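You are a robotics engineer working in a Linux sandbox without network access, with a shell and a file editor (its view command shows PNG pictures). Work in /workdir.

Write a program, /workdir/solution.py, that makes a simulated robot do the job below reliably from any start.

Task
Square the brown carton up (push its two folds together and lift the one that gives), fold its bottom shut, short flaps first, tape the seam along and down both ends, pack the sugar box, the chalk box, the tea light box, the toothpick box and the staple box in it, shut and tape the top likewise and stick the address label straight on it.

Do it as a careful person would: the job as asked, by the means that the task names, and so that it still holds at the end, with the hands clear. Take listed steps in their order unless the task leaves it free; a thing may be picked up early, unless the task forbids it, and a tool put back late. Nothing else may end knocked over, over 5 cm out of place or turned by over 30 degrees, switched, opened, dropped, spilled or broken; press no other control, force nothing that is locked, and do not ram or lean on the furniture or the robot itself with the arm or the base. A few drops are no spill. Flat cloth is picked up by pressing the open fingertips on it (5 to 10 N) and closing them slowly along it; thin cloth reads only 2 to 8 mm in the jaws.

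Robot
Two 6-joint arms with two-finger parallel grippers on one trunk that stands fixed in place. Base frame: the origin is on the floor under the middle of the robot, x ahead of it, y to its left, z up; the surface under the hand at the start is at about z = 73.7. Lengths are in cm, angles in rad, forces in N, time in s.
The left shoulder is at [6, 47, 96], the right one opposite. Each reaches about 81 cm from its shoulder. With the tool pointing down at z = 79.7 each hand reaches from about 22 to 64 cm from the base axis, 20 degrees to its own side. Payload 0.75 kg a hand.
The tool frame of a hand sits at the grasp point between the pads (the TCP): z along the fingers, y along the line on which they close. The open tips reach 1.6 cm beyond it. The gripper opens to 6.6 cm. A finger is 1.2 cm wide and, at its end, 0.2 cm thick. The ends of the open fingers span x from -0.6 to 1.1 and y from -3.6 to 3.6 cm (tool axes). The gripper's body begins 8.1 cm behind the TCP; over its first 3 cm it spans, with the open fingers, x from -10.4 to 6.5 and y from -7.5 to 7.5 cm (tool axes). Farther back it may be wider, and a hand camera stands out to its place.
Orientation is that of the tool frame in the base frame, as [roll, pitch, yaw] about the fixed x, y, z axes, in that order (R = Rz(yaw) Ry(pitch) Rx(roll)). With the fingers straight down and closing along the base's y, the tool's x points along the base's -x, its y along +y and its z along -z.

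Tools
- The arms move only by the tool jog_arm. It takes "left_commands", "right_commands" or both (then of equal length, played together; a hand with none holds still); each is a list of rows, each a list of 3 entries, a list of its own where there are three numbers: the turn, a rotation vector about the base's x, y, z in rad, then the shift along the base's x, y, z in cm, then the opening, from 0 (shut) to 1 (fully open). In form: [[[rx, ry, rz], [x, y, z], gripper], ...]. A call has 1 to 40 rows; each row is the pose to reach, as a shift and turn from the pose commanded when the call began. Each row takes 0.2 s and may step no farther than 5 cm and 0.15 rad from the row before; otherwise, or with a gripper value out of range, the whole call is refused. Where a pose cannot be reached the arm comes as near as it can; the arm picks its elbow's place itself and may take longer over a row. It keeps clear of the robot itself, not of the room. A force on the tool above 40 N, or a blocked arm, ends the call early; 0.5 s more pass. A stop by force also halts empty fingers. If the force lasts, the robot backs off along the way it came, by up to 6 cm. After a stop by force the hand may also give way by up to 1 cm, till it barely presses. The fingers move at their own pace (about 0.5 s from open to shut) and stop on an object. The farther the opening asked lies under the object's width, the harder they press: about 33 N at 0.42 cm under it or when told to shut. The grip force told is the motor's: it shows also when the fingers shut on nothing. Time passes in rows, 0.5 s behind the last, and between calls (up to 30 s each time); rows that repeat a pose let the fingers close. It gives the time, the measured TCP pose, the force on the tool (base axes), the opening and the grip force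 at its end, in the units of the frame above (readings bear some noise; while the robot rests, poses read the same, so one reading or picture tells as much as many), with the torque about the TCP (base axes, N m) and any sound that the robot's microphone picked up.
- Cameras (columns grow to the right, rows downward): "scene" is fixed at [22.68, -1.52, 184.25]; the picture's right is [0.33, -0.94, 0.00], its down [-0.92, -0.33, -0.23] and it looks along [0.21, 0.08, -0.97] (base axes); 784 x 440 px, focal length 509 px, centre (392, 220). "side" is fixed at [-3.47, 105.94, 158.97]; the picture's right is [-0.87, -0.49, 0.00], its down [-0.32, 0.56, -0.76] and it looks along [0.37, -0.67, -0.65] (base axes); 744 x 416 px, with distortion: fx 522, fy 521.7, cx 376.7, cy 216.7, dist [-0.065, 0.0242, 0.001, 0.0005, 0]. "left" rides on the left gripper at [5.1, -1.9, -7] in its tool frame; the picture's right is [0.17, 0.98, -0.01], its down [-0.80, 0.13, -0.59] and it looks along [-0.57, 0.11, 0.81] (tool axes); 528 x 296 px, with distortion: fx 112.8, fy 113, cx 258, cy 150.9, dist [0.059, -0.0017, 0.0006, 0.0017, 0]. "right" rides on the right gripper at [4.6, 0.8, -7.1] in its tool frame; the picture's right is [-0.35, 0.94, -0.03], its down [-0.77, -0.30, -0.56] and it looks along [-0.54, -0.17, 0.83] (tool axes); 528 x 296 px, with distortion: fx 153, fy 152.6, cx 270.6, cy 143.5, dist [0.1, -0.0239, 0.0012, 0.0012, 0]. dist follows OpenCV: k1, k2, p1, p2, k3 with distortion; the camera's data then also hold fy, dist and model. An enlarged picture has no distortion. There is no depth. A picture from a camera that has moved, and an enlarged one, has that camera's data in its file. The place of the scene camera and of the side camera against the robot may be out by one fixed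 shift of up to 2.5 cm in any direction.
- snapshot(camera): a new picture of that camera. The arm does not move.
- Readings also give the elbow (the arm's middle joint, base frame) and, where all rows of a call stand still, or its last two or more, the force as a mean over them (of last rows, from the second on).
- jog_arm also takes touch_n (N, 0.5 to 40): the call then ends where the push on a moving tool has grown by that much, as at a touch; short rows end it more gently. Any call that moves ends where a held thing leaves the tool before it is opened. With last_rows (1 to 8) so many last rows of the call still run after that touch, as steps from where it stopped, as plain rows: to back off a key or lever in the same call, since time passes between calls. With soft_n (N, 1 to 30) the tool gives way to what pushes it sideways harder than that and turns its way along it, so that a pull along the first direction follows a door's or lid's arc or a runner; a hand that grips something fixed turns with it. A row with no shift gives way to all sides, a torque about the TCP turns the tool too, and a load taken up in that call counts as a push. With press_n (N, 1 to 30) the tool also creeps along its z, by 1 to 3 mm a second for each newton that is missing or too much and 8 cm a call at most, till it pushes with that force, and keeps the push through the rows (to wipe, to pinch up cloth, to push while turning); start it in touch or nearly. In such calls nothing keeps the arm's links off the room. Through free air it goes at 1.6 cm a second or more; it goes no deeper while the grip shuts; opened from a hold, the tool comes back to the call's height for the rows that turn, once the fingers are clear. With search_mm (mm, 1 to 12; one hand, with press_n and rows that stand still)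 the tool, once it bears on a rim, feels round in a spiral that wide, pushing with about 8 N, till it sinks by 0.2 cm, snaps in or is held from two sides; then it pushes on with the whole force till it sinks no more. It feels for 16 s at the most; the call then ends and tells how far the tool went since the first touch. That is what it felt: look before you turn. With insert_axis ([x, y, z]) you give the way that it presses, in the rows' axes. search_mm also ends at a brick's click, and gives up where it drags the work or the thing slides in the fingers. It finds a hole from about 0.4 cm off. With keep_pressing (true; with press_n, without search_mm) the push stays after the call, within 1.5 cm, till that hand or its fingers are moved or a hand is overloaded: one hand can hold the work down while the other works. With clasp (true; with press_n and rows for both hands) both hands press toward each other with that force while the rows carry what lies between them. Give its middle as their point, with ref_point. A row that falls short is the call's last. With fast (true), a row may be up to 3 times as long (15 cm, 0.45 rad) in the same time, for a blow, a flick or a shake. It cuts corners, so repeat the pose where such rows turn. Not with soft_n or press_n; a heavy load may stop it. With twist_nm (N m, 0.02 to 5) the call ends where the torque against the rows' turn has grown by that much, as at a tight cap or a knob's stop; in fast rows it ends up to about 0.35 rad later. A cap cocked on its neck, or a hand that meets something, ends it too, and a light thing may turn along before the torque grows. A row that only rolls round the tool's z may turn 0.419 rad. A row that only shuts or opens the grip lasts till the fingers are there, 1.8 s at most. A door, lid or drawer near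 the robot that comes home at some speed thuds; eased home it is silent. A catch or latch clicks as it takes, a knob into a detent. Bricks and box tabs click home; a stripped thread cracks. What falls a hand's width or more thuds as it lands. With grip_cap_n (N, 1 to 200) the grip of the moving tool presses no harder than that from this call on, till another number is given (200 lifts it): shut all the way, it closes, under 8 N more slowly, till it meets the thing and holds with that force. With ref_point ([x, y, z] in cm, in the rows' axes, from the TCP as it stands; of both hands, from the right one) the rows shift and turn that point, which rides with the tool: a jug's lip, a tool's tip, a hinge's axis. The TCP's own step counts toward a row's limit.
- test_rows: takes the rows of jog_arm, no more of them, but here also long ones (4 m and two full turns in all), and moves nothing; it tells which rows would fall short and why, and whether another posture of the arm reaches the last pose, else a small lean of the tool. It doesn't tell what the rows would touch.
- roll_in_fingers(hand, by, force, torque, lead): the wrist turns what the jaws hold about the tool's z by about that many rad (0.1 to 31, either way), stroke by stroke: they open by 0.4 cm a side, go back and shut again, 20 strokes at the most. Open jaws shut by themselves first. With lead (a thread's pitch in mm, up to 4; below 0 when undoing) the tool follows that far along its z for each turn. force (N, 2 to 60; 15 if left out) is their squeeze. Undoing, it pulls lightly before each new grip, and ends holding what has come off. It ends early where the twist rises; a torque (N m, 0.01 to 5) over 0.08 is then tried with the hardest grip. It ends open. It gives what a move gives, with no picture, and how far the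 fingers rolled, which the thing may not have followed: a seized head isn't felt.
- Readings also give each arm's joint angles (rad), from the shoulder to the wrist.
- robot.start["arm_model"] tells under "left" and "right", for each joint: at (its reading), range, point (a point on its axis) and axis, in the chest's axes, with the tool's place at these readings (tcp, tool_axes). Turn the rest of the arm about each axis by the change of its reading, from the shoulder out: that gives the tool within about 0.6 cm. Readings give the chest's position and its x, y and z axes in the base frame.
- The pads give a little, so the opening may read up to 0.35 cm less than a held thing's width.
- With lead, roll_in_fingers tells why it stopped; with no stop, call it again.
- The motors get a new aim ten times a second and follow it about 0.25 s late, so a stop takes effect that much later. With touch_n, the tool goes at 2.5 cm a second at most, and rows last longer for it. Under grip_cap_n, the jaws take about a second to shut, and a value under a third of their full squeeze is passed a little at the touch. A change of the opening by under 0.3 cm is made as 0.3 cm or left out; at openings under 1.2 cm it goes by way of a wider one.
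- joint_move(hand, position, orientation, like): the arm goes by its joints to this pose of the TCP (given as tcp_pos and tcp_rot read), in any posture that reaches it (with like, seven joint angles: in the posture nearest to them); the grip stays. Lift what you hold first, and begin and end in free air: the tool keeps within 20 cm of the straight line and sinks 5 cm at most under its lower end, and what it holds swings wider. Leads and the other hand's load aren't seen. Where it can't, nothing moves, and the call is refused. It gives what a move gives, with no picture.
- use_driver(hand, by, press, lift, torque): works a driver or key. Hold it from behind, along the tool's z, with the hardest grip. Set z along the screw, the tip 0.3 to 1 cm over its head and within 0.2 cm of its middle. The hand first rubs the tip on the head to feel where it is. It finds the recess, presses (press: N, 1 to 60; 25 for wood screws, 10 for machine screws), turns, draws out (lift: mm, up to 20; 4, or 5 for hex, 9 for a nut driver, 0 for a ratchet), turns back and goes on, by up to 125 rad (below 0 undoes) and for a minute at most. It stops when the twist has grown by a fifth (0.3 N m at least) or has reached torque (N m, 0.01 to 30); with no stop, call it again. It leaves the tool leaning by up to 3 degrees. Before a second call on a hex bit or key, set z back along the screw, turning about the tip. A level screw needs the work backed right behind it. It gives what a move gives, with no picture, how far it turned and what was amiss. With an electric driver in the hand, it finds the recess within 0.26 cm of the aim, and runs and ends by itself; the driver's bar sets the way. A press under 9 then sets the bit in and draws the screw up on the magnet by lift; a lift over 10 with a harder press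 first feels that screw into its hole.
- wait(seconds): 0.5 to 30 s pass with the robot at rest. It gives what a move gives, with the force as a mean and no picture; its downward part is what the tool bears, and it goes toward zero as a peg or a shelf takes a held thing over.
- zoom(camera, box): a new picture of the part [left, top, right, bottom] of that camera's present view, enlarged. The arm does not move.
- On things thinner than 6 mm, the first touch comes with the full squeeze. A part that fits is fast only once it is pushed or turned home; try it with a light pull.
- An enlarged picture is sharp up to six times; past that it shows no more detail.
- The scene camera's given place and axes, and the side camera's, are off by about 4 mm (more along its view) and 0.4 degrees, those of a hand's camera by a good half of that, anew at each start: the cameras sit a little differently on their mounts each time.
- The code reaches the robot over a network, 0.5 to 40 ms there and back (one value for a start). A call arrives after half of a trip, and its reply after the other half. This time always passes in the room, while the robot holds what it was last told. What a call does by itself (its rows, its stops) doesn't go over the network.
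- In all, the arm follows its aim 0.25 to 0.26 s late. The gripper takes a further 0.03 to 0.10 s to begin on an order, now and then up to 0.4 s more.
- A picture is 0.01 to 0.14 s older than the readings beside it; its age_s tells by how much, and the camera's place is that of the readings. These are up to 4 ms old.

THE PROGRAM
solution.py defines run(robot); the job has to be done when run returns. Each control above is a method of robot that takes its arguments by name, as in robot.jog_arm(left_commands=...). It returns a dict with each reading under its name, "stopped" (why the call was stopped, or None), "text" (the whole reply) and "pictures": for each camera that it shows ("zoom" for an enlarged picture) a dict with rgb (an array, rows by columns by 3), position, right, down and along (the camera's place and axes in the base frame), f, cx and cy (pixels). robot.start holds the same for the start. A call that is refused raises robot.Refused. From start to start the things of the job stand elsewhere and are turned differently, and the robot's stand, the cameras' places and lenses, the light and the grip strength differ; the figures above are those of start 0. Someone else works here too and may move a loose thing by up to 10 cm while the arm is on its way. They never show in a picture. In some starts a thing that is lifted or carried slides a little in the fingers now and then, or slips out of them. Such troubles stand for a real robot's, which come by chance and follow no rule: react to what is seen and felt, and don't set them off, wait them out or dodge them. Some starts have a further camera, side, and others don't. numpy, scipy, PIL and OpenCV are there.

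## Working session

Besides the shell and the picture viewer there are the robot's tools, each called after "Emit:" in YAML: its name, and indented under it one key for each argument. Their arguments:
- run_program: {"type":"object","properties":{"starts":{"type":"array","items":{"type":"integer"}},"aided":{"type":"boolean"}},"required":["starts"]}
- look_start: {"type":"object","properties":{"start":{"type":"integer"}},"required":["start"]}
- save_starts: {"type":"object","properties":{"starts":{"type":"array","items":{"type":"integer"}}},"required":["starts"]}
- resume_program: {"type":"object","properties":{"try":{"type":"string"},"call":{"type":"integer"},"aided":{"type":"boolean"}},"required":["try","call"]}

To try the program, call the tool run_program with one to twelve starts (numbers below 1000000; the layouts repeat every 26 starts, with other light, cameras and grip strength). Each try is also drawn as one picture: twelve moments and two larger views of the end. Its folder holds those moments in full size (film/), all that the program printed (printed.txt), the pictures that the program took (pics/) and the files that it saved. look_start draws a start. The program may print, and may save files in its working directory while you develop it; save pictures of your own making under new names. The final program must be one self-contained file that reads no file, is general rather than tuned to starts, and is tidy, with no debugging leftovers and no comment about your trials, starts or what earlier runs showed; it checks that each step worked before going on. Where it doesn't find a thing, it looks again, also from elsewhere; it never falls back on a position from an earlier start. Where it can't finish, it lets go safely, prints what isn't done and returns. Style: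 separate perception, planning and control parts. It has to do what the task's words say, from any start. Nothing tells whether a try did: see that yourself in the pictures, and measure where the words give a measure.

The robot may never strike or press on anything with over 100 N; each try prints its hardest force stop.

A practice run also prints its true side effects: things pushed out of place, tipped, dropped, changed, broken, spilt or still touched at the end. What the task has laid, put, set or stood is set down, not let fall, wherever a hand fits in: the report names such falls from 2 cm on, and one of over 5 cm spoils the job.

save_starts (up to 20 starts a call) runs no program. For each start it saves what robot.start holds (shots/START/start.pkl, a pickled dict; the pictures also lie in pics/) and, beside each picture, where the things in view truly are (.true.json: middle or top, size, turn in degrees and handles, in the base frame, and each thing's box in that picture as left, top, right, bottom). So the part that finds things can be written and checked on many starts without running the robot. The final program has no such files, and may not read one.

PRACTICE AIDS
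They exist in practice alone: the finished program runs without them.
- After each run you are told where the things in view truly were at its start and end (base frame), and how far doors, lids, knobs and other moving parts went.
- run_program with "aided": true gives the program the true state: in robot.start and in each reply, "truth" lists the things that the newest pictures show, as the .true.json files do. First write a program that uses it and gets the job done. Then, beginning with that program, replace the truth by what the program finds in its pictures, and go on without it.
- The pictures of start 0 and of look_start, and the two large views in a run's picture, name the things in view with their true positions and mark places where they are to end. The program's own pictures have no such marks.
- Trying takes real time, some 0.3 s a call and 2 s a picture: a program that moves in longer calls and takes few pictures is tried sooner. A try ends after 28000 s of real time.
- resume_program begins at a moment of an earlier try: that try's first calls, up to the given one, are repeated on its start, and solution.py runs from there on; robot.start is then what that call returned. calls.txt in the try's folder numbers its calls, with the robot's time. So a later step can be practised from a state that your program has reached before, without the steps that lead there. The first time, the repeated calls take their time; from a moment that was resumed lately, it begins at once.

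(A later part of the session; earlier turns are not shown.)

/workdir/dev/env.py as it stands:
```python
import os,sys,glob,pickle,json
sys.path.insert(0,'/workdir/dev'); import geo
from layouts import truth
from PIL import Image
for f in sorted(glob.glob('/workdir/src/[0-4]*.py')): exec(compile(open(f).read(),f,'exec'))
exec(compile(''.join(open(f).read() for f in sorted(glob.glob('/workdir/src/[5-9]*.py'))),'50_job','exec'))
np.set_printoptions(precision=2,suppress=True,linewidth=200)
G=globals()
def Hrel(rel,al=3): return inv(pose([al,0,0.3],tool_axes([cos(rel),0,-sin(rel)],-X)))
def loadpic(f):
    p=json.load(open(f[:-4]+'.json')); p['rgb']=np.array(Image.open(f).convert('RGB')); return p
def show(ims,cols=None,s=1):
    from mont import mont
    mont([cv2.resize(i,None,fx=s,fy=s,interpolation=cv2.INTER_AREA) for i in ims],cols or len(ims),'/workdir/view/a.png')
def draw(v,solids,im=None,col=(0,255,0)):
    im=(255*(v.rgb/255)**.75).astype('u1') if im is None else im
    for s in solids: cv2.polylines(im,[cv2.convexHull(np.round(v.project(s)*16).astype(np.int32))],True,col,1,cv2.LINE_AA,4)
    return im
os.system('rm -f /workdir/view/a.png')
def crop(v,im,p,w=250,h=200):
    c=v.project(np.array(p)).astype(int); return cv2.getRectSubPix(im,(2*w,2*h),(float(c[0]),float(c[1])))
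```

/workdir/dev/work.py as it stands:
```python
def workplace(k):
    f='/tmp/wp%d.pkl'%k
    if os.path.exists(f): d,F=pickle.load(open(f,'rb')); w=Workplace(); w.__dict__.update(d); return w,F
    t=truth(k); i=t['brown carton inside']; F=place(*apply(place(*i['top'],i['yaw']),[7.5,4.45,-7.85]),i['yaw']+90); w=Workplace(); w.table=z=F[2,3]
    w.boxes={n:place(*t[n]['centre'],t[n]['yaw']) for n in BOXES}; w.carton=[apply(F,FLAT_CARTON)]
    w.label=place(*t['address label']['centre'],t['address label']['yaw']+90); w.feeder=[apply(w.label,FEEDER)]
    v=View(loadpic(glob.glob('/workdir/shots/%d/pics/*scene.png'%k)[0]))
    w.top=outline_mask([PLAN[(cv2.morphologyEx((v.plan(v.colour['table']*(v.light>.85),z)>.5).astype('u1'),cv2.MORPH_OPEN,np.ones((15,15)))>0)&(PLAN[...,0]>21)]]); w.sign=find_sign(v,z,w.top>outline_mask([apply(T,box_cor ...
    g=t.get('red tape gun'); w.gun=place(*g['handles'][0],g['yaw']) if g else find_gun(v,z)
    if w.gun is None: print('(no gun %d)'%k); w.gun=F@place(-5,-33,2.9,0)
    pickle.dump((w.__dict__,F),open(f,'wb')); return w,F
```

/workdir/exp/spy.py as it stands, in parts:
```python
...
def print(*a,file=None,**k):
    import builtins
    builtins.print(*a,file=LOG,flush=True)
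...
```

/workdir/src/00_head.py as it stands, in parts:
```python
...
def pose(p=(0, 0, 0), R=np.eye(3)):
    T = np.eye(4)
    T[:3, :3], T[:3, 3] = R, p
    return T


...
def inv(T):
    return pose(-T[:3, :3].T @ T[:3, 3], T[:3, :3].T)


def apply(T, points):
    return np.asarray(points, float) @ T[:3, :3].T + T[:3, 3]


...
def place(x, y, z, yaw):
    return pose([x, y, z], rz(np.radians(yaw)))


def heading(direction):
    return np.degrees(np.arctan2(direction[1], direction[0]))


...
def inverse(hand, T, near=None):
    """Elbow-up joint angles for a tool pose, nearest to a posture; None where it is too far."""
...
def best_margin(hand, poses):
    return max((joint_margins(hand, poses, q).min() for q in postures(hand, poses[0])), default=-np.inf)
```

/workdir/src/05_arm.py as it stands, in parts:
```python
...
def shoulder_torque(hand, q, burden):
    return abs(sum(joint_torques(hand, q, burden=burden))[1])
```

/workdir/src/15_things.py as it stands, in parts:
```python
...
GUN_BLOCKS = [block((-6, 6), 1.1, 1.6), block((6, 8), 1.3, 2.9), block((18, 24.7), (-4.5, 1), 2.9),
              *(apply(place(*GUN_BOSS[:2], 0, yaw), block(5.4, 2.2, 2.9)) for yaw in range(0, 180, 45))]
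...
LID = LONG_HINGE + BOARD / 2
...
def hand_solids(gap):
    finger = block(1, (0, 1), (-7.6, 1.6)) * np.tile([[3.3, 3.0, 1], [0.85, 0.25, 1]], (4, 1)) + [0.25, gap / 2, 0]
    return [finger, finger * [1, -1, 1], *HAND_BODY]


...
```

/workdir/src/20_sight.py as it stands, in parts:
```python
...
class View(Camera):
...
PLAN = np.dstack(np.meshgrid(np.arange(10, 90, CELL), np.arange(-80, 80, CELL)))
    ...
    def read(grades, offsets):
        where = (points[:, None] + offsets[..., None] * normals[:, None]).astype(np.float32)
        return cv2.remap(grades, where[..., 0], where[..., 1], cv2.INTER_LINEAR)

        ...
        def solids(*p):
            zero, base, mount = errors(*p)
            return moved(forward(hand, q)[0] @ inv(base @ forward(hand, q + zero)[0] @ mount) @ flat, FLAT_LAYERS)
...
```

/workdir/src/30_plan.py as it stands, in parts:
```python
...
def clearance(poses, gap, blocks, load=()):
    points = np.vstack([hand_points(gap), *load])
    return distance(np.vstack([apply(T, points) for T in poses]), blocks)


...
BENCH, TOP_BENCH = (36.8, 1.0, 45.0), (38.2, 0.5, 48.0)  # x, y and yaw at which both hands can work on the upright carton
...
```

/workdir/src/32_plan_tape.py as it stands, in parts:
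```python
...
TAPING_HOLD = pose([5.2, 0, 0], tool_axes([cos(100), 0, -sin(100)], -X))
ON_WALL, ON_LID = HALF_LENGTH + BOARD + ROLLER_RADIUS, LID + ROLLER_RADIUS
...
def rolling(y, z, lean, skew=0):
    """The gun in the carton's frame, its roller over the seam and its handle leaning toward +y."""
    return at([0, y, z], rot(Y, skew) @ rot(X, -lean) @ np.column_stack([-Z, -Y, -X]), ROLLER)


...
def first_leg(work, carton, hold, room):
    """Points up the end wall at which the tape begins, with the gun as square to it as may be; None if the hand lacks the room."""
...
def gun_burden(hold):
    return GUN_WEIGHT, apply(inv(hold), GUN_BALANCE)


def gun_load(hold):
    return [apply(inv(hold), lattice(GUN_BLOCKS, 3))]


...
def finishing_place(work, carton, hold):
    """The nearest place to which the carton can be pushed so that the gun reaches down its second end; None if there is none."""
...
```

View /workdir/view/a.png

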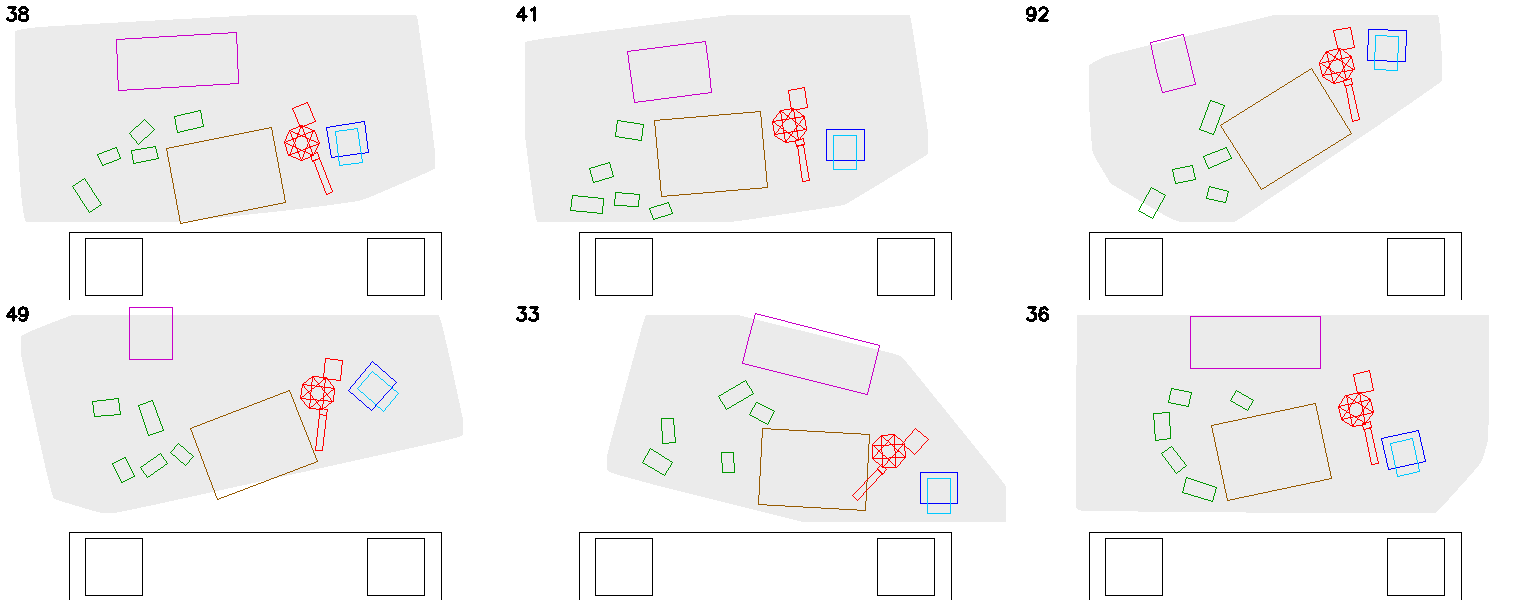

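```bash
cd /workdir && python3 - <<'E'
import cv2,glob,numpy as np
ims=[cv2.imread(glob.glob('/workdir/shots/%d/pics/*%s.png'%(k,c))[0]) for k,c in ((92,'scene'),(92,'side'),(41,'scene'),(38,'scene')) if glob.glob('/workdir/shots/%d/pics/*%s.png'%(k,c))]
ims=[cv2.resize(i,(700,393)) for i in ims]
while len(ims)%2: ims.append(ims[0]*0)
cv2.imwrite('view/a.png',np.vstack([np.hstack(ims[i:i+2]) for i in range(0,len(ims),2)]))
E
cat src/50_job.py
```

```text
def check(condition, failure):
    if not condition:
        raise Halt(failure)


class Job:
    """The steps of the job."""

    def __init__(self, robot):
        self.arms, self.work = Arms(robot), Workplace()
        self.sight, self.overview = Sight(robot, self.arms), None
        self.flat = self.tube = self.carton = self.gun_home = self.gun_hold = self.gun_seat = self.taken_at = None
        self.foot, self.far_flap, self.handled = LONG_HINGE + FLAP, 0, set()

    # Moving about, and recovering from a failed step

    def travel(self, load=(), tries=3, **paths):
        """Brings the hands through free air to the beginnings of their paths."""
        arms, blocks = self.arms, self.work.solids()
        for hand in set(HANDS) - set(paths):
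            blocks = blocks + moved(arms.base[hand], arm_solids(hand, arms.joints(hand), arms.opening(hand)))
        for hand in paths:
            if arms.adrift[hand]:
                arms.restart(hand)
        routes = {hand: route(hand, arms.solve(hand, arms.aim[hand], arms.joints(hand)), [inv(arms.base[hand]) @ T for T in path],
                              arms.gap[hand], moved(inv(arms.base[hand]), blocks), load) for hand, path in paths.items()}
        try:
            arms.follow(**routes)
        except FellShort:
            check(tries > 1, "an arm could not get to its place")
            self.travel(load, tries - 1, **paths)

    def park(self, *hands):
        away = {hand: [parked(hand)] for hand in hands or HANDS if apart(self.arms.aim[hand], parked(hand)) > 4}
        if away:
            self.travel(**away)

    def let_go(self):
        """Eases off, sets down what the hands carry and takes them out of the way."""
        arms = self.arms
        with suppress(Halt):
            arms.move(**both(arms.pose), push=both(lambda _: 0 * Z))
        for hand in HANDS:
            with suppress(Halt):
                self.withdraw(hand)
        with suppress(Halt):
            self.park()

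    def withdraw(self, hand):
        arms, work = self.arms, self.work
        gun = hand == "right" and self.gun_hold is not None and self.holds_gun()
        box = hand == "left" and arms.gap[hand] + 3 < arms.opening(hand)
        if not gun and not box:
            arms.burden[hand], arms.contact[hand] = (0.0, TIP), TIP
            if arms.opening(hand) > 0.08:  # shut on nothing, the fingers stay so: in opening, one could slip under something
                arms.go(hand, gap=min(arms.opening(hand) + 2, FULL_OPENING), hold=2)
        if apart(arms.aim[hand], parked(hand)) > 4:
            with suppress(Halt):
                arms.go(hand, way_out(hand, arms.aim[hand], 5.0, work.solids()), speed=6)
            arms.draw_in(hand)
        if gun:
            self.park("left")
            self.put_gun(bench_room(work.table))
        elif box:
            self.travel(left=[raised(self.taken_at, 4.5), self.taken_at], load=[block(5, 2.6, 3)])
            self.set_box_down(self.taken_at)

    def persist(self, step, look=None, tries=3):
        """Does a step. Where it fails, lets go, looks how things stand and begins it anew."""
        for _ in range(tries - 1):
            try:
                return step()
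            except Halt as failure:
                print(f"Trying again: {failure}.")
                self.let_go()
                if look:
                    look()
        return step()

    # Finding the things

    def look_over_table(self):
        self.park()
        self.overview = self.sight.look([block((22, 78), (-72, 66), (74, 78))], 0, 0.1)
        return self.overview

    def views(self):
        yield self.overview
        yield self.look_over_table()
        for hand, y in product(HANDS, (45, 15)):
            self.travel(**{hand: [pose([38, SIDE[hand] * y, 104], DOWN)]})
            view = self.sight.from_hand(hand)
            self.park()
            yield view

    def seek(self, name, find):
        """Finds a thing in the latest overview, else in a new one, else from the hands."""
        return first((T for T in map(find, self.views()) if T is not None), f"the {name} is nowhere to be seen")

    def spot_box(self, name, view):
        work = self.work
        covered = view.plan(view.paint(work.solids("table", "platform", "sign", *BOXES)), work.table + BOXES[name][0][2])
        return find_box(view, name, work.table, work.top > covered, name in self.handled)

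    def seek_boxes(self, names):
        self.work.boxes = {name: self.seek(name, partial(self.spot_box, name)) for name in names}

    def locate_gun(self):
        self.look_over_table()
        self.work.gun = self.seek("tape gun", lambda view: find_gun(view, self.work.table))
        return self.work.gun

    def survey(self):
        """Finds all things while the carton lies flat."""
        work = self.work
        self.look_over_table()
        self.flat = self.seek("carton", lambda view: find_flat_carton(view, *((74, 3) if work.table is None else (work.table,))))
        work.table, work.carton = self.flat[2, 3], [apply(self.flat, FLAT_CARTON)]
        work.top = find_table(self.overview, work.table)
        self.seek_boxes(BOXES)
        work.gun = self.seek("tape gun", lambda view: find_gun(view, work.table))
        work.label = self.seek("label", lambda view: find_label(view, work.table))
        work.feeder = moved(work.label, [FEEDER, LABEL_END])
        others = self.overview.paint([apply(T, box_corners(name) * 1.2) for name, T in work.boxes.items()] + work.feeder)
        work.sign = find_sign(self.overview, work.table, work.top > self.overview.plan(others, work.table))

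    def flat_unmoved(self):
        now = fit_flat_carton(self.sight.look(self.work.carton), self.flat, 0.001)
        if now is not None and apart(now, self.flat) < 0.4:
            return True
        self.survey()
        return False

    def measure_arm(self, hand):
        looks, before = [], self.flat
        for T in viewpoints(hand, before[:3, 3], self.work.solids()):
            self.travel(**{hand: [T]})
            self.arms.call("wait", seconds=0.5)
            looks.append((self.arms.joints(hand), self.sight.from_hand(hand).hide([apply(self.work.gun, GUN_ROLL)], 2)))
        self.park()
        return fit_arm(hand, looks, before) if self.flat_unmoved() else None

    def find_carton(self, guess, shape, spread=()):
        """Looks at the opened carton, which should be near the guess and have this shape. None if it isn't so."""
        for margin in (7, 18):
            view = self.sight.look(moved(guess, shape(*[0] * len(spread))), margin)
            found = fit_carton(view, guess, shape, spread)
            if found and apart(found[0], guess) < margin - 2:
                self.work.carton = moved(found[0], shape(*found[1]))
                return found
        return None

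    def see_tube(self, guess, bottom_open=True):
        """Finds the carton that lies on a long wall, and checks that it is square."""
        def tube(shear):
            return moved(raised(lying(pose()), HALF_WIDTH * (cos(shear) - 1)), carton_panels(lower=bottom_open, shear=shear))

        self.work.carton = moved(guess, tube(0))
        self.park()
        found = self.find_carton(guess, tube, [10])
        check(found and abs(found[1][0]) < 20, "the carton does not lie square")
        self.tube = found[0]

    def expect_carton(self, carton, flaps):
        self.carton, self.work.carton = carton, moved(carton, carton_panels(flaps, self.foot > LID + 1))

    def see_carton(self, flaps):
        """Finds the upright carton, whose upper flaps should stand at about these angles, and returns their angles."""
        found = self.find_carton(self.carton, lambda shear, *more: carton_panels(np.add(flaps, more), self.foot > LID + 1, shear),
                                 [4] + [25] * 4)
        check(found, "the carton does not stand as it should")
        self.carton = found[0]
        return np.add(flaps, found[1][1:])

    # Handling the boxes

    def take_box(self, name, **limits):
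        """Grips a box with the left hand and lifts it. Returns the tool's pose in the box's frame."""
        arms, work = self.arms, self.work
        arms.gap["left"], hovering = FULL_OPENING, None
        for _ in range(4):
            grasp, hold = first(box_grasps(work, name, **limits), f"the {name} cannot be gripped where it lies now")
            if hovering is not None and travel_time(grasp, hovering, 1.5, 17) < 1:
                break
            self.travel(left=[backed(grasp, 6), grasp])
            arms.settle("left")
            hovering, box = grasp, self.spot_box(name, self.sight.from_hand("left"))
            check(box is not None, f"the {name} is not where it was seen")
            work.boxes[name] = box
        for path in ([backed(grasp, 4), backed(grasp, 0.9)], grasp):
            arms.go("left", path, speed=6)
            check(arms.overshoot("left")[2] < 0.85, f"the fingers came down on something at the {name}")
        arms.go("left", gap=0, hold=4, grip_cap_n=14)
        self.taken_at = grasp
        self.handled.add(name)
        self.check_box(name)
        arms.go("left", raised(grasp, 4.5), speed=8)
        self.check_box(name)
        return hold

    def check_box(self, name):
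        check(min(abs(self.arms.opening("left") + 0.1 - across) for across in BOXES[name][0][1:]) < 0.45,
              f"the {name} is not between the fingers")

    def set_box_down(self, tool):
        self.arms.go("left", raised(tool, 0.1), speed=6)
        self.arms.go("left", gap=FULL_OPENING, hold=2)
        self.arms.go("left", backed(tool, 6), grip_cap_n=200)

    def draw_box(self, name):
        """Draws a box that cannot be gripped where it lies into better reach."""
        arms, near = self.arms, self.work.boxes[name][0, 3] < 32
        path, arms.gap["left"] = (dragging(self.work, name), 0.0) if near else (raking(self.work, name), 3.0)
        self.travel(left=path)
        arms.settle("left")
        if near:
            arms.go("left", path[1], speed=5)
            arms.go("left", push=-6 * Z)
            arms.bear("left", 7, 1.2)
            arms.go("left", path[2] @ inv(path[1]) @ arms.aim["left"], speed=3)
        arms.go("left", path[3:] if near else path[1:], push=0 * Z, speed=6)
        self.look_over_table()
        self.seek_boxes(self.work.boxes)

    def set_box_aside(self, name, room):
        """Takes a box and sets it down on a free spot or, if it is out of reach, draws it nearer."""
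        work = self.work
        holds = {pitch: hold for pitch in BOX_PITCHES for _, hold in islice(box_grasps(work, name, (pitch,)), 1)}
        if not holds:
            self.draw_box(name)
            return
        spots = ((pitch, free_spot(work, name, hold, room)) for pitch, hold in holds.items())
        pitch, spot = first(((pitch, spot)
                             for pitch, spot in spots if spot is not None), f"there is no free place for the {name}")
        hold = self.take_box(name, pitches=sorted(BOX_PITCHES, key=lambda other: abs(other - pitch - 1)))
        self.travel(left=[raised(spot @ hold, 4.5), spot @ hold], load=[apply(inv(hold), box_corners(name))])
        self.check_box(name)
        self.set_box_down(spot @ hold)
        work.boxes[name] = spot

    def lay_flat(self, name, hold):
        """Sets down the held box, which stood on a long side, and tips it over."""
        arms, path = self.arms, tipping(self.work, name, hold)
        self.travel(left=[raised(path[0], 4.5), *path], load=[block(5, 2.6, 3)])
        arms.go("left", raised(path[0], 0.1), speed=6)
        arms.go("left", gap=FULL_OPENING, hold=2)
        arms.go("left", path[1], speed=6)
        arms.go("left", gap=0, hold=4)
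        arms.go("left", path[2:4], speed=4, turn=20)
        arms.go("left", gap=BOXES[name][0][2] + 1.5, hold=2)
        arms.go("left", path[4:], speed=4, grip_cap_n=200)
```

View /workdir/view/a.png

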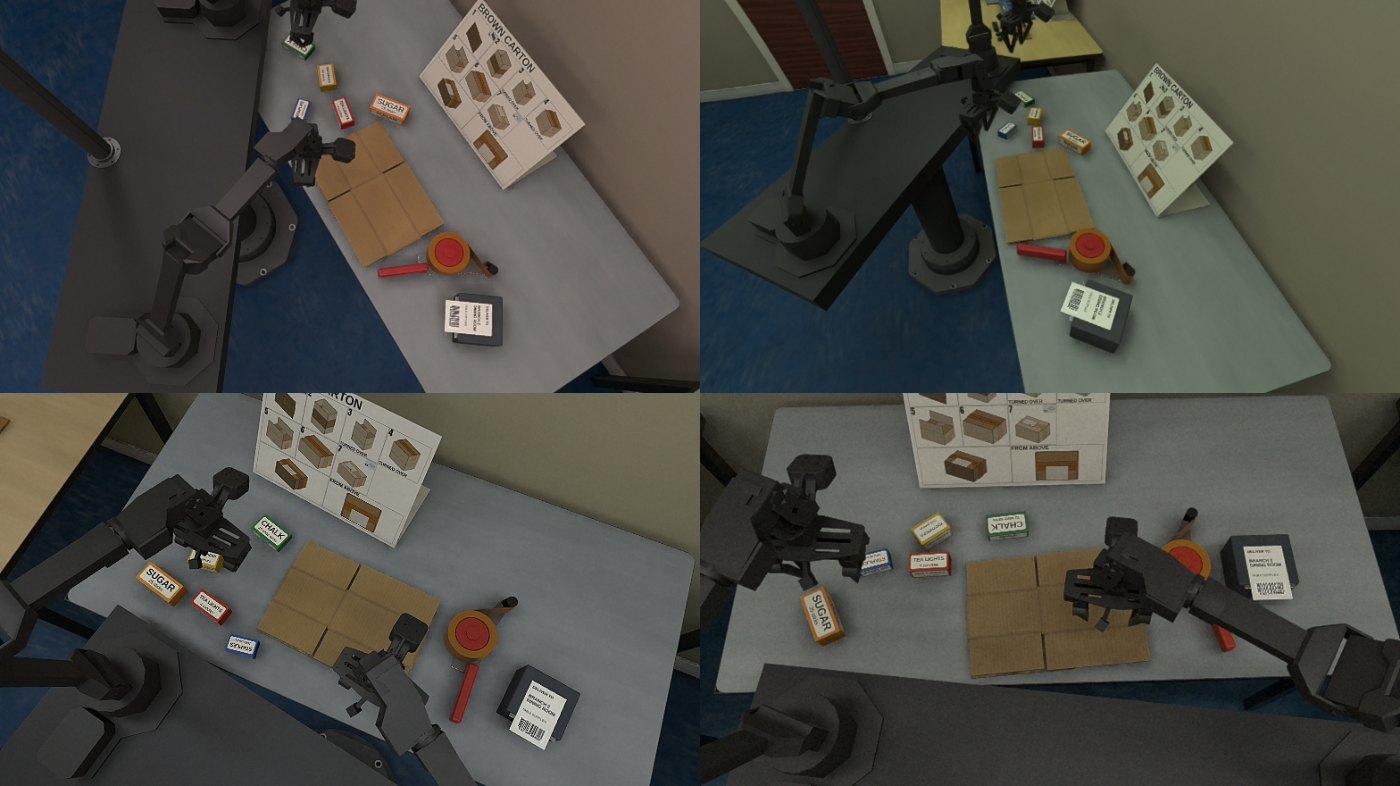

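```bash
cd /workdir && cat > /tmp/a.py <<'E'
exec(open('/workdir/dev/env.py').read()); exec(open('/workdir/dev/work.py').read())
out=[]
for k in list(range(26))+[131,110,33,86,36,38,92,41,48,49]:
    w,F=workplace(k); hull=cv2.convexHull(PLAN[w.top>0][:,:2].astype('f4'))
    out.append('%d:%.0f'%(k,cv2.pointPolygonTest(hull,BENCH[:2],True)))
print(*out)
for k in (38,41,19):
    w,F=workplace(k); w.boxes={}; print(k,w.label[:3,3].round(1),heading(w.label[:3,0]).round(), w.sign[0][::2,:2].round().tolist())
    for x,y in product((36.8,38.5),(1,8,12)):
        row=[]
        for yaw in (35,45,52,59,66,73):
            T=place(x,y,w.table+LID,yaw); l=first_leg(w,T,TAPING_HOLD,2.5); f=finishing_place(w,T,TAPING_HOLD)
            row.append('%d:%s/%s'%(yaw,l and l[0][2:],None if f is None else (*f[:2,3].round().astype(int).tolist(),round(heading(f[:3,0])))))
        print(' ',x,y,*row)
E
time python3 /tmp/a.py; cat src/51_job_carton.py
```

```text
0:10 1:11 2:14 3:10 4:8 5:9 6:11 7:12 8:14 9:13 10:13 11:9 12:9 13:11 14:7 15:13 16:10 17:3 18:13 19:14 20:10 21:11 22:9 23:11 24:14 25:12 131:7 110:8 33:12 86:8 36:12 38:13 92:6 41:14 48:14 49:2
38 [ 45.9 -31.3  81.4] 8.0 [[67.0, 5.0], [65.0, 45.0], [74.0, 6.0], [72.0, 46.0]]
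  36.8 1 35:None/None 45:None/None 52:None/(52, -11, 52) 59:None/(54, -9, 59) 66:None/(55, -8, 60) 73:None/(55, -7, 61)
  36.8 8 35:None/None 45:None/(54, -7, 52) 52:None/(54, -4, 58) 59:None/(54, -2, 59) 66:None/None 73:None/None
  36.8 12 35:(-61.0, 14)/None 45:None/None 52:None/None 59:None/None 66:None/None 73:None/None
  38.5 1 35:None/None 45:None/(50, -10, 50) 52:None/(51, -9, 52) 59:None/(54, -8, 59) 66:None/(55, -7, 61) 73:None/(55, -6, 62)
  38.5 8 35:None/(53, -11, 42) 45:None/(57, -8, 52) 52:None/(57, -7, 52) 59:None/None 66:None/None 73:None/None
  38.5 12 35:(-61.0, 14)/None 45:None/None 52:None/None 59:None/None 66:None/None 73:None/None
41 [ 44.2 -26.7  81.3] 0.0 [[64.0, 18.0], [61.0, 44.0], [71.0, 19.0], [68.0, 45.0]]
  36.8 1 35:None/None 45:None/None 52:None/(55, -12, 59) 59:None/(54, -9, 59) 66:None/(55, -8, 60) 73:None/(55, -7, 61)
  36.8 8 35:None/None 45:None/(54, -7, 52) 52:None/(54, -4, 58) 59:None/(54, -2, 59) 66:None/None 73:None/None
  36.8 12 35:None/None 45:None/None 52:None/None 59:None/None 66:None/None 73:None/None
  38.5 1 35:None/None 45:None/None 52:None/(52, -9, 52) 59:None/(54, -8, 59) 66:None/(55, -7, 61) 73:None/(55, -6, 62)
  38.5 8 35:None/None 45:None/(57, -8, 52) 52:None/(57, -7, 52) 59:None/None 66:None/None 73:None/None
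  38.5 12 35:None/None 45:None/None 52:None/None 59:None/None 66:None/None 73:None/None
19 [ 49.9 -34.1  82.3] 4.0 [[69.0, 5.0], [57.0, 46.0], [76.0, 7.0], [65.0, 48.0]]
  36.8 1 35:None/(47, -12, 40) 45:None/(49, -11, 45) 52:None/(50, -9, 52) 59:None/(51, -8, 59) 66:None/(52, -6, 66) 73:None/(53, -5, 63)
  36.8 8 35:(-61.0, 14)/(50, -9, 42) 45:(-66.0, 7)/(53, -7, 52) 52:None/(52, -3, 58) 59:None/(51, -1, 59) 66:None/(52, 0, 61) 73:None/None
  36.8 12 35:(-66.0, 0)/None 45:None/None 52:None/None 59:None/None 66:None/None 73:None/None
  38.5 1 35:None/(48, -12, 40) 45:None/(51, -11, 45) 52:None/(50, -8, 52) 59:None/(51, -7, 59) 66:None/(52, -6, 62) 73:None/(52, -4, 64)
  38.5 8 35:(-61.0, 14)/(53, -10, 42) 45:(-66.0, 7)/(56, -7, 52) 52:None/(56, -6, 52) 59:None/(53, -1, 59) 66:None/None 73:None/None
  38.5 12 35:(-66.0, 0)/None 45:None/None 52:None/None 59:None/None 66:None/None 73:None/None

    # Squaring the carton up

    def set_gun_aside(self):
        """Slides the tape gun away from the carton's fold or, where its way isn't free, lays it elsewhere."""
        room = [apply(self.flat, block(1.5, (-24, -17), (0, 10)))]
        if not self.slide_gun(spot for spot in gun_spots(self.work, self.work.gun, room) if fold_starts(self.flat, spot, 1.3)):
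            self.move_gun(room + bench_room(self.work.table))

    def make_room(self):
        """Moves boxes and tape gun out of the way of the hands that will open the carton."""
        work = self.work
        for _ in range(14):
            room = needed_room(self.flat)
            crowding = [name for name, T in work.boxes.items() if distance(lattice([apply(T, box_corners(name))]), room) < 0]
            if crowding:
                self.set_box_aside(min(crowding, key=lambda name: np.linalg.norm(work.boxes[name][:3, 3] - SHOULDER["left"])),
                                   room)
                continue
            if fold_starts(self.flat, work.gun) is not None:
                return
            self.set_gun_aside()
            self.survey()
        raise Halt("the things round the carton could not be moved aside")

    def fold_tip(self, hand):
        return apply(self.arms.pose(hand), FOLD_FINGER[hand])

    def touch_folds(self, heights):
        """Sets a fingertip of each hand against its fold, at a height over the table. Returns the hands' poses."""
        arms = self.arms
        for _ in range(3):
            self.persist(self.make_room, self.survey, 5)
            starts = fold_starts(self.flat, self.work.gun)
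            beside = both(lambda hand: off_fold(hand, self.flat, starts[hand]))
            arms.gap.update(FOLD_GAP)
            self.travel(**both(lambda hand: [raised(beside[hand], 7), starts[hand], on_fold(hand, self.flat, starts[hand], 90)]))
            if self.flat_unmoved():
                break
        arms.move(**both(lambda hand: raised(beside[hand], 0.6)), speed=8, hold=1)
        table = {}
        for _ in range(8):
            if len(table) < 2:
                arms.move(**{hand: raised(arms.aim[hand], -0.35) for hand in HANDS if hand not in table})
                table = {hand: self.fold_tip(hand)[2] for hand in HANDS if arms.force(hand)[2] > 7} | table
        check(len(table) == 2, "the fingertips did not find the table")
        for _ in range(18):
            low = both(lambda hand: table[hand] + heights[hand] - self.fold_tip(hand)[2])
            steps = {hand: np.sign(by) * np.clip(abs(by), 0.12, 0.3) for hand, by in low.items() if not -0.14 < by < 0.1}
            if steps:
                arms.move(**{hand: raised(arms.aim[hand], step) for hand, step in steps.items()}, speed=2)
        arms.drag = both(lambda _: np.zeros(6))
        arms.move(**both(lambda hand: starts[hand] @ inv(beside[hand]) @ arms.aim[hand]), speed=2)
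        return both(lambda hand: at(self.fold_tip(hand), starts[hand][:3, :3], FOLD_FINGER[hand]))

    def push_folds(self, starts, steps):
        """Pushes the folds together; each step is an angle of the carton and a force. Returns how far apart they are."""
        left, right = (apply(starts[hand], FOLD_FINGER[hand]) * [1, 1, 0] for hand in HANDS)
        along, across, strongest = self.flat[:3, 0], unit(left - right), strongest_push(left, right)
        for angle, force in steps:
            self.arms.move(**both(lambda hand: on_fold(hand, self.flat, starts[hand], angle)), speed=3.5,
                           push=both(lambda hand: -SIDE[hand] * min(force, strongest) * rot(along, -0.41 * angle) @ across))
        return np.linalg.norm(self.fold_tip("left") - self.fold_tip("right"))

    def open_carton(self, heights):
        """Pushes the folds together, touched at these heights over the table, and lifts the right one till the walls stand square."""
        starts = self.touch_folds(dict(zip(HANDS, heights)))
        width = self.push_folds(starts, [(2, 5)])
        check(width > 35.3, "a fingertip went over its fold")
        narrower = width - self.push_folds(starts, [(5, 20), (12, 18), (22, 14), (30, 6)])
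        if not 0.5 < narrower < 2.4:
            self.push_folds(starts, [(5, 4)])
            raise Halt("the fold did not give")
        self.push_folds(starts, [(40, 5), (55, 4), (72, 4), (90, 3)])
        self.flat = pose(centring(self.flat)) @ self.flat

    def overbend(self):
        """Leans the opened carton over so far that it springs back square."""
        arms, flat, across = self.arms, self.flat, self.flat[:3, 1]
        arms.go("right", push=3 * across - 8 * Z)
        arms.bear("right", 10)
        top = on_upper_wall(flat)
        arms.go("left", [backed(arms.aim["left"], 6), pose(14 * across + 2.5 * Z) @ top, raised(top, 2.5), raised(top, 0.3)],
                push=0 * Z)
        check(arms.bear("left", 11), "the carton did not open")
        arms.move(right=backed(arms.aim["right"], 6), push={"right": 0 * Z, "left": 2 * across - 4 * Z}, speed=6)
        leaning = [pose(fold_arc(flat, angle) - fold_arc(flat, 90)) @ arms.aim["left"] for angle in range(89, 135, 9)]
        arms.go("left", leaning, push=-4 * Z, speed=5)
        arms.call("wait", seconds=8)
        arms.go("left", leaning[::-1] + [raised(leaning[0], 3)], push=0 * Z, speed=6)
        self.see_tube(flat @ pose(8.5 * Y))

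    # Turning and moving the carton

    def grip_flaps(self, paths):
        """Goes along the paths, shuts the fingers and checks that each hand has a flap."""
        self.arms.move(**paths, speed=7)
        self.arms.move(gap=dict.fromkeys(paths, 0), hold=4, grip_cap_n=200)
        check(all(0.08 < self.arms.opening(hand) < 0.9 for hand in paths), "a flap was missed")

    def upend(self):
        """Takes the lying carton by the two short flaps that face the robot and stands it up."""
        arms, middle, approach, turning = self.arms, pose([35, 0, self.work.table]), {}, {}
        for hand in HANDS:
            approach[hand], turning[hand] = upending(hand, self.tube, middle, self.foot)
        arms.gap.update(both(lambda _: 6.0))
        self.travel(**both(lambda hand: approach[hand] + turning[hand]))
        self.grip_flaps(approach)
        arms.move(**turning, speed=7)
        arms.move(gap=both(lambda _: 3.5), hold=3)
        self.expect_carton(lying(middle, self.foot, 90), OPEN)

    def bench(self):
        x, y, yaw = BENCH if self.foot > LID + 1 else TOP_BENCH
        return place(x, y, self.carton[2, 3], yaw)

    def turn_to_bench(self):
        """Lifts the upright carton by its short flaps and turns it to where both hands can work on it."""
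        arms, upright, bench = self.arms, raised(self.carton, 0.5), self.bench()
        holds = both(lambda hand: flap_grip(hand, -15, 5, 1))
        if apart(arms.aim["left"], upright) > 25:
            arms.gap.update(both(lambda _: 6.0))
            self.travel(**both(lambda hand: [raised(upright @ holds[hand], 6), bench @ holds[hand]]))
        self.grip_flaps(both(lambda hand: upright @ holds[hand]))
        arms.move(**both(lambda hand: [raised(blend(upright, raised(bench, 0.5), share), up) @ holds[hand]
                                       for share, up in ((0, 1.5), (0.33, 1.5), (0.66, 1.5), (1, 1.5), (1, 0.2))]), speed=8)
        arms.move(gap=both(lambda _: 3), hold=3)
        arms.move(**both(lambda hand: raised(bench @ holds[hand], 4.5)), speed=6)
        self.expect_carton(bench, OPEN)
        self.park()
        self.see_carton(OPEN)

    def stand_up(self):
        self.persist(self.upend, lambda: self.see_tube(self.tube, self.foot > LID + 1))
        self.persist(self.turn_to_bench, lambda: self.see_carton(OPEN))

    def lay_down(self):
        """Lifts the carton between the fingertips, off its middle, so that it swings over, and lays it on a long wall."""
        arms, ground, goal = self.arms, raised(self.carton, -self.foot), pose([42, 0, self.work.table])

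        def pivots(*steps):
            return both(lambda hand: [pivoting(hand, blend(ground, goal, share), x, z, out, pitch[hand])
                                      for share, x, z, out in steps])

        def clasp(share):
            return both(lambda hand: -3.5 * SIDE[hand] * blend(ground, goal, share)[:3, 1])

        pitch = both(lambda hand: pivoting_pitch(hand, ground))
        arms.gap.update(both(lambda _: 0.0))
        self.travel(**pivots((0, -5, 22, 3), (0, -5, 11, 0), (1, 0, 13, 0)))
        self.see_carton(SHUT)
        ground = raised(self.carton, -self.foot)
        arms.move(**pivots((0, -5, 22, 3), (0, -5, 11, 2.5)))
        arms.settle(*HANDS)
        arms.move(**pivots((0, -5, 11, -0.4)), push=clasp(0), speed=3, hold=1)
        arms.move(**pivots((0, -4, 14, -0.4), (0, -2, 17, -0.4), (0, -2, 19, -0.4)), speed=4, hold=3)
        for share in (0.5, 1):
            arms.move(**pivots(*((s, 2 * s - 2, 19, -0.4) for s in (share - 0.25, share))), push=clasp(share), speed=6)
        arms.move(**pivots((1, 0, 12.9, -0.4)), speed=4, hold=1)
        arms.move(**pivots((1, 0, 12.9, 3)), push=both(lambda _: 0 * Z), speed=4)
        arms.move(**pivots((1, 0, 22, 4)))
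        self.see_tube(goal @ pose(1.65 * X), False)
        self.foot = LID + BOARD / 2

    def slide_carton(self, goal, flaps):
        """Takes the carton between the fingertips and slides it to a place."""
        arms = self.arms
        paths = both(lambda hand: sliding(self.work, hand, self.carton, goal))
        arms.gap.update(both(lambda _: 0.0))
        self.travel(**paths)
        arms.move(**both(lambda hand: paths[hand][1]))
        for steps in ((2,), (3, 4, 5, 6), (7, 8, 9, 10)):
            along = blend(self.carton, goal, (np.mean(steps) - 2) / 8)[:3, 1]
            arms.move(**both(lambda hand: [paths[hand][step] for step in steps]),
                      push=both(lambda hand: -4.5 * SIDE[hand] * along), speed=4)
        arms.move(**both(lambda hand: paths[hand][-2]), push=both(lambda _: 0 * Z), speed=4)
        arms.move(**both(lambda hand: paths[hand][-1]))
        self.expect_carton(goal, flaps)
        self.park()
        self.see_carton(flaps)

    def centre_carton(self, flaps):
        """Slides the carton back to the bench if it has strayed. Returns its pose."""
        if travel_time(self.carton, self.bench(), 1.8, 4.5) > 1:
            self.slide_carton(self.bench(), flaps)
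        return self.carton

    def push_carton(self, goal):
        """Pushes the carton by its end wall, with the gun going along over it."""
        arms, shift = self.arms, goal @ inv(self.carton)
        arms.gap["left"] = FULL_OPENING
        self.travel(left=[self.carton @ wall_push(3, 12), self.carton @ wall_push(0), goal @ wall_push(0), lid_hold(goal, 0)])
        arms.go("left", [self.carton @ wall_push(1.5), self.carton @ wall_push(0)], speed=8)
        arms.move(**both(lambda hand: shift @ arms.aim[hand]), push={"left": -2 * goal[:3, 1]}, speed=4)
        arms.go("left", goal @ wall_push(1.5), push=0 * Z)
        arms.go("left", goal @ wall_push(3, 12), gap=0)
        self.carton = goal
        self.see_carton(SHUT)

    # Folding the flaps

    def fold_short_flap(self, hand, other):
        """Folds a hand's short flap well past shut, so that it stays mostly down, while the other hand backs the far end wall."""
        arms, carton = self.arms, self.carton
        backing, inward = sliding(self.work, other, carton, carton, (3.2, 2))[:3], -SIDE[hand] * carton[:3, 1]

        def pushing(*angles, up=0.0):
            return [raised(carton @ short_flap_push(hand, angle), up) for angle in angles]

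        self.travel(**{hand: pushing(-20, 135, up=4.5), other: backing})
        arms.move(**{hand: pushing(-20, -20), other: backing[1:]}, speed=8)
        for angles, force in (((-5, 10), 5), ((25, 40), 5), ((60, 80, 100), 1)):
            arms.move(**{hand: pushing(*angles)}, push={hand: force * inward - 3 * sin(angles[-1]) * Z, other: -force * inward},
                      speed=8)
        arms.move(**{hand: pushing(120, 135)}, push={hand: -1.5 * inward - 3 * Z, other: 0 * Z}, speed=8)
        check(arms.overshoot(hand)[2] < 1.2, "a short flap did not go down")
        arms.call("wait", seconds=12)
        arms.go(hand, pushing(120, 90, 60), push=0 * Z, speed=8)
        arms.move(**{hand: pushing(40, up=2) + pushing(20, up=5), other: backing[1::-1]}, speed=8)

    def fold_short_flaps(self, splay):
        self.centre_carton((0, -8, -splay, -8))
        self.arms.gap.update(both(lambda _: 0.0))
        for hand, other, flaps in (("right", "left", (0, -8, -splay, 70)), ("left", "right", (0, 70, -splay, 70))):
            self.fold_short_flap(hand, other)
            self.park()
            check(self.see_carton(flaps)[2 - SIDE[hand]] > 35, "a short flap did not stay down")

    def fold_far_flap(self, far, span):
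        """Takes the far long flap and folds it nearly shut. Till it covers the short flaps, the right hand holds them down."""
        arms, rest = self.arms, self.far_flap
        arms.gap.update(left=5.0, right=FULL_OPENING)
        self.travel(left=[far(rest, 8, 4), far(rest), far(45), far(80)])
        arms.go("left", far(rest, 4.5, 2.5 * cos(2 * rest)))
        self.grip_flaps({"left": far(rest)})
        if not rest:
            self.travel(right=[span(12), span(0)])
            arms.go("right", [span(8), span(0)], speed=6)
            arms.go("left", [far(15), far(30), far(45)], speed=5)
            self.far_flap = 36
            arms.move([far(45), far(68)], [span(4), span(10)], speed=6)
        arms.go("left", [far(68), far(80)], speed=6)

    def fold_long_flaps(self, splay):
        """Folds the far long flap over the short ones, then the near one over all three."""
        arms, carton = self.arms, self.centre_carton((self.far_flap, 80, -splay, 80))

        def far(*how):
            return carton @ far_flap_grip(12 if splay else 0, *how)

        def near(angle, up=0.0):
            return raised(carton @ near_flap_push(angle), up)

        self.fold_far_flap(far, lambda up: carton @ spanning(-3.8 if splay else -0.8, up))
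        self.expect_carton(carton, (80, 90, -splay, 90))
        self.travel(right=[near(-18 - splay, 5), near(0), near(90)])
        arms.go("right", near(-18 - splay))
        for angles in ((-splay, -splay / 2), (0, 20), (40, 55), (68, 80)):
            level = 6 * cos(angles[-1]) * carton[:3, 0]
            arms.move(right=[near(angle) for angle in angles], push={"right": level - 6 * sin(angles[-1]) * Z, "left": -level},
                      speed=5)
        arms.move(gap={"left": 1.5}, push={"right": -9 * Z, "left": 0 * Z}, hold=2)
        arms.go("left", far(78, 4.5), speed=5)
        arms.go("right", [near(85), near(90, -0.4)], speed=3, push=-18 * Z)
        arms.go("left", pose(8 * Z + 4 * carton[:3, 0]) @ far(40, 10))
        arms.call("wait", seconds=12)
        arms.go("right", [near(90, 3), near(90, 9)], speed=5, push=0 * Z)
        self.expect_carton(carton, FOLDED)
        self.park()
        check(min(self.see_carton(FOLDED)[::2]) > 25, "a long flap did not stay down")

    def fold_flaps(self, splay):
        self.far_flap = 0
        self.persist(lambda: self.fold_short_flaps(splay), lambda: self.see_carton((0, 40, -splay, 40)))
        self.persist(lambda: self.fold_long_flaps(splay), lambda: self.see_carton((self.far_flap, 80, -splay / 2, 80)))

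    def splay_near_flap(self):
        """Bends the near long flap outward, so that the left hand's camera bracket finds room over it."""
        arms, carton = self.arms, self.carton
        arms.gap.update(left=5.0, right=0.0)
        self.travel(left=[carton @ steadying(6), carton @ steadying()])
        self.grip_flaps({"left": carton @ steadying()})
        self.travel(right=[carton @ splaying(32, 7), carton @ splaying(-95)])
        arms.go("right", carton @ splaying(32), speed=8)
        for angles in ((0, -20, -40), (-60, -80, -98)):
            outward = -5 * cos(angles[-1]) * carton[:3, 0]
            arms.move(right=[carton @ splaying(angle) for angle in angles], speed=5,
                      push={"right": outward + 5 * sin(angles[-1]) * Z, "left": -outward / 2 - 6 * Z})
        arms.call("wait", seconds=12)
        arms.go("right", [carton @ splaying(-70), carton @ splaying(-40), carton @ splaying(-40, 8)], push=0 * Z, speed=6)
        arms.go("left", gap=4, push=0 * Z, hold=2)
        arms.go("left", carton @ steadying(6), speed=8)
        self.park()
        check(self.see_carton((0, 0, -SPLAY, 0))[2] < -40, "the near flap did not stay open")
real	4m30.453s
user	4m29.982s
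sys	0m0.032s
```

```bash
cd /workdir; cat > /tmp/a.py <<'E'
exec(open('/workdir/dev/env.py').read()); exec(open('/workdir/dev/work.py').read())
w,F=workplace(41); w.boxes={}; hold=TAPING_HOLD
for x in (30,33,36.8,40):
  print('x',x,' yaws',list(range(0,91,10)))
  for y in (-4,0,4,8,12,16,20):
    row=[]
    for yaw in range(0,91,10):
        carton=place(x,y,w.table+LID,yaw); lean,skew=-61,7
        leg = [(-ON_WALL, 2.5 + up, max(-80, lean - 2.5 * up), skew) for up in (0, 1.8, 3.5)]
        tools = [carton @ pose(-back * Y) @ rolling(*point)@hold for point in leg for back in (0, 1.8)]
        c=clearance(tools,2.0,w.solids("carton", "table", "gun"), gun_load(hold)); m=best_margin('right',tools)
        tq=max(shoulder_torque('right',inverse('right',T),gun_burden(hold)) for T in tools) if m>-9 else 99
        row.append('%5.1f%s%s'%(c,'m' if m<.08 else ' ','t' if tq>10.5 else ' '))
    print('%3d'%y,*row)
print([round(apply(tools[0],s)[:,2].min()-w.table,1) for s in hand_solids(2.0)],[round(apply(tools[0]@inv(hold),s)[:,2].min()-w.table,1) for s in GUN_BLOCKS])
print([round(apply(tools[-1],s)[:,2].min()-w.table,1) for s in hand_solids(2.0)])
E
time python3 /tmp/a.py
```

```text
x 30  yaws [0, 10, 20, 30, 40, 50, 60, 70, 80, 90]
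 -4  -0.6    -2.3    -1.1    -3.6    -3.7    -3.4    -0.5     1.0 t   2.9 t   4.4mt
  0  -0.6     0.5    -1.4    -3.6    -3.5    -1.5    -0.5     2.7 t   2.9 t   4.4mt
  4   0.3     0.5    -1.4    -2.2    -1.1    -0.8     0.2     2.9 t   3.0mt   5.1mt
  8   0.3     0.5     0.1    -0.1    -0.8    -0.1     2.9 t   3.0 t   3.8mt   7.7mt
 12   0.3     0.5     0.8     1.0     0.5     2.3     3.1 t   4.0 t   6.9mt   3.8mt
 16   0.3     0.5     0.8     2.1     3.1     5.1 t   4.9 t   7.0mt   6.7mt  -0.1mt
 20   0.3     0.5     0.8     5.6     7.0     6.7 t   7.7 t   8.2mt   3.0mt  -2.5mt
x 33  yaws [0, 10, 20, 30, 40, 50, 60, 70, 80, 90]
 -4   0.5     0.1    -3.1    -3.6    -3.5    -2.2     0.9     1.6 t   3.7 t   6.9mt
  0   0.5     0.5    -3.6    -3.6    -3.3    -0.8     1.3     2.9 t   3.7mt   6.9mt
  4   0.5     0.5    -3.4    -2.9    -1.1    -0.8     2.0 t   2.9 t   3.7mt   7.3mt
  8   0.5     0.5    -0.9    -0.8    -0.8     0.1     2.9 t   3.0 t   4.4mt   7.5mt
 12   0.5     0.6     2.2    -0.2     0.5     2.6 t   3.1 t   4.0mt   7.4mt   3.6mt
 16   0.5     0.6     3.5     1.4     3.1     4.2 t   4.9 t   7.1mt   5.2mt  -0.2mt
 20   0.5     0.6     3.5     5.0     7.0 t   6.3 t   7.7 t   6.7mt   2.1mt  -3.7mt
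x 36.8  yaws [0, 10, 20, 30, 40, 50, 60, 70, 80, 90]
 -4   0.6    -2.4    -3.5    -3.7    -3.0    -0.4     1.9 t   3.2 t   6.6mt  10.3mt
  0   0.6    -2.9    -3.6    -3.5    -1.6     0.9     2.7 t   3.2 t   6.6mt  10.3mt
  4   0.6    -2.9    -3.2    -2.8    -0.8     1.2     2.8 t   3.2mt   6.6mt  10.6mt
  8   0.6    -1.4    -1.4    -0.8    -0.8     2.0 t   2.9 t   3.2mt   7.0mt   6.9mt
 12   0.6     1.6     0.4    -0.3     0.5     3.0 t   3.1 t   4.5mt   8.3mt   3.0mt
 16   0.6     2.1     1.0     1.4     3.1 t   3.8 t   4.9mt   7.7mt   4.4mt  -0.6mt
 20   0.6     2.1     4.4     5.0     6.2 t   6.3 t   7.7mt   5.2mt   0.5mt  -3.7mt
x 40  yaws [0, 10, 20, 30, 40, 50, 60, 70, 80, 90]
 -4  -1.1    -3.4    -3.7    -3.6    -1.4     1.3     3.1 t   5.2mt   9.4mt  13.0mt
  0  -1.1    -3.6    -3.7    -2.5    -0.2     1.7 t   3.0 t   5.2mt   9.4mt  13.0mt
  4  -1.1    -3.6    -3.5    -1.3    -0.2     2.7 t   3.0 t   5.2mt   9.4mt  10.8mt
  8  -1.1    -1.7    -1.4    -0.8    -0.2     2.8 t   3.0 t   5.2mt   9.8mt   6.8mt
 12   0.9     1.2    -0.8    -0.3     1.6 t   3.0 t   3.1mt   6.1mt   7.8mt   2.8mt
 16   0.9     3.2     1.0     1.4     3.7 t   3.8 t   5.0mt   7.9mt   3.9mt  -0.9mt
 20   0.9     5.2     4.0     5.0 t   5.7 t   6.3 t   8.2mt   4.2mt  -0.0mt  -3.8mt
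[np.float64(13.1), np.float64(8.7), np.float64(6.5), np.float64(8.9), np.float64(11.1), np.float64(8.2), np.float64(10.1)] [np.float64(12.1), np.float64(10.8), np.float64(3.1), np.float64(2.9), np.float64(1.6), np.float64(1.6), np.float64(3.8)]
[np.float64(14.5), np.float64(9.9), np.float64(7.3), np.float64(10.0), np.float64(12.2), np.float64(9.9), np.float64(11.4)]
real	0m2.177s
user	0m2.084s
sys	0m0.094s
```

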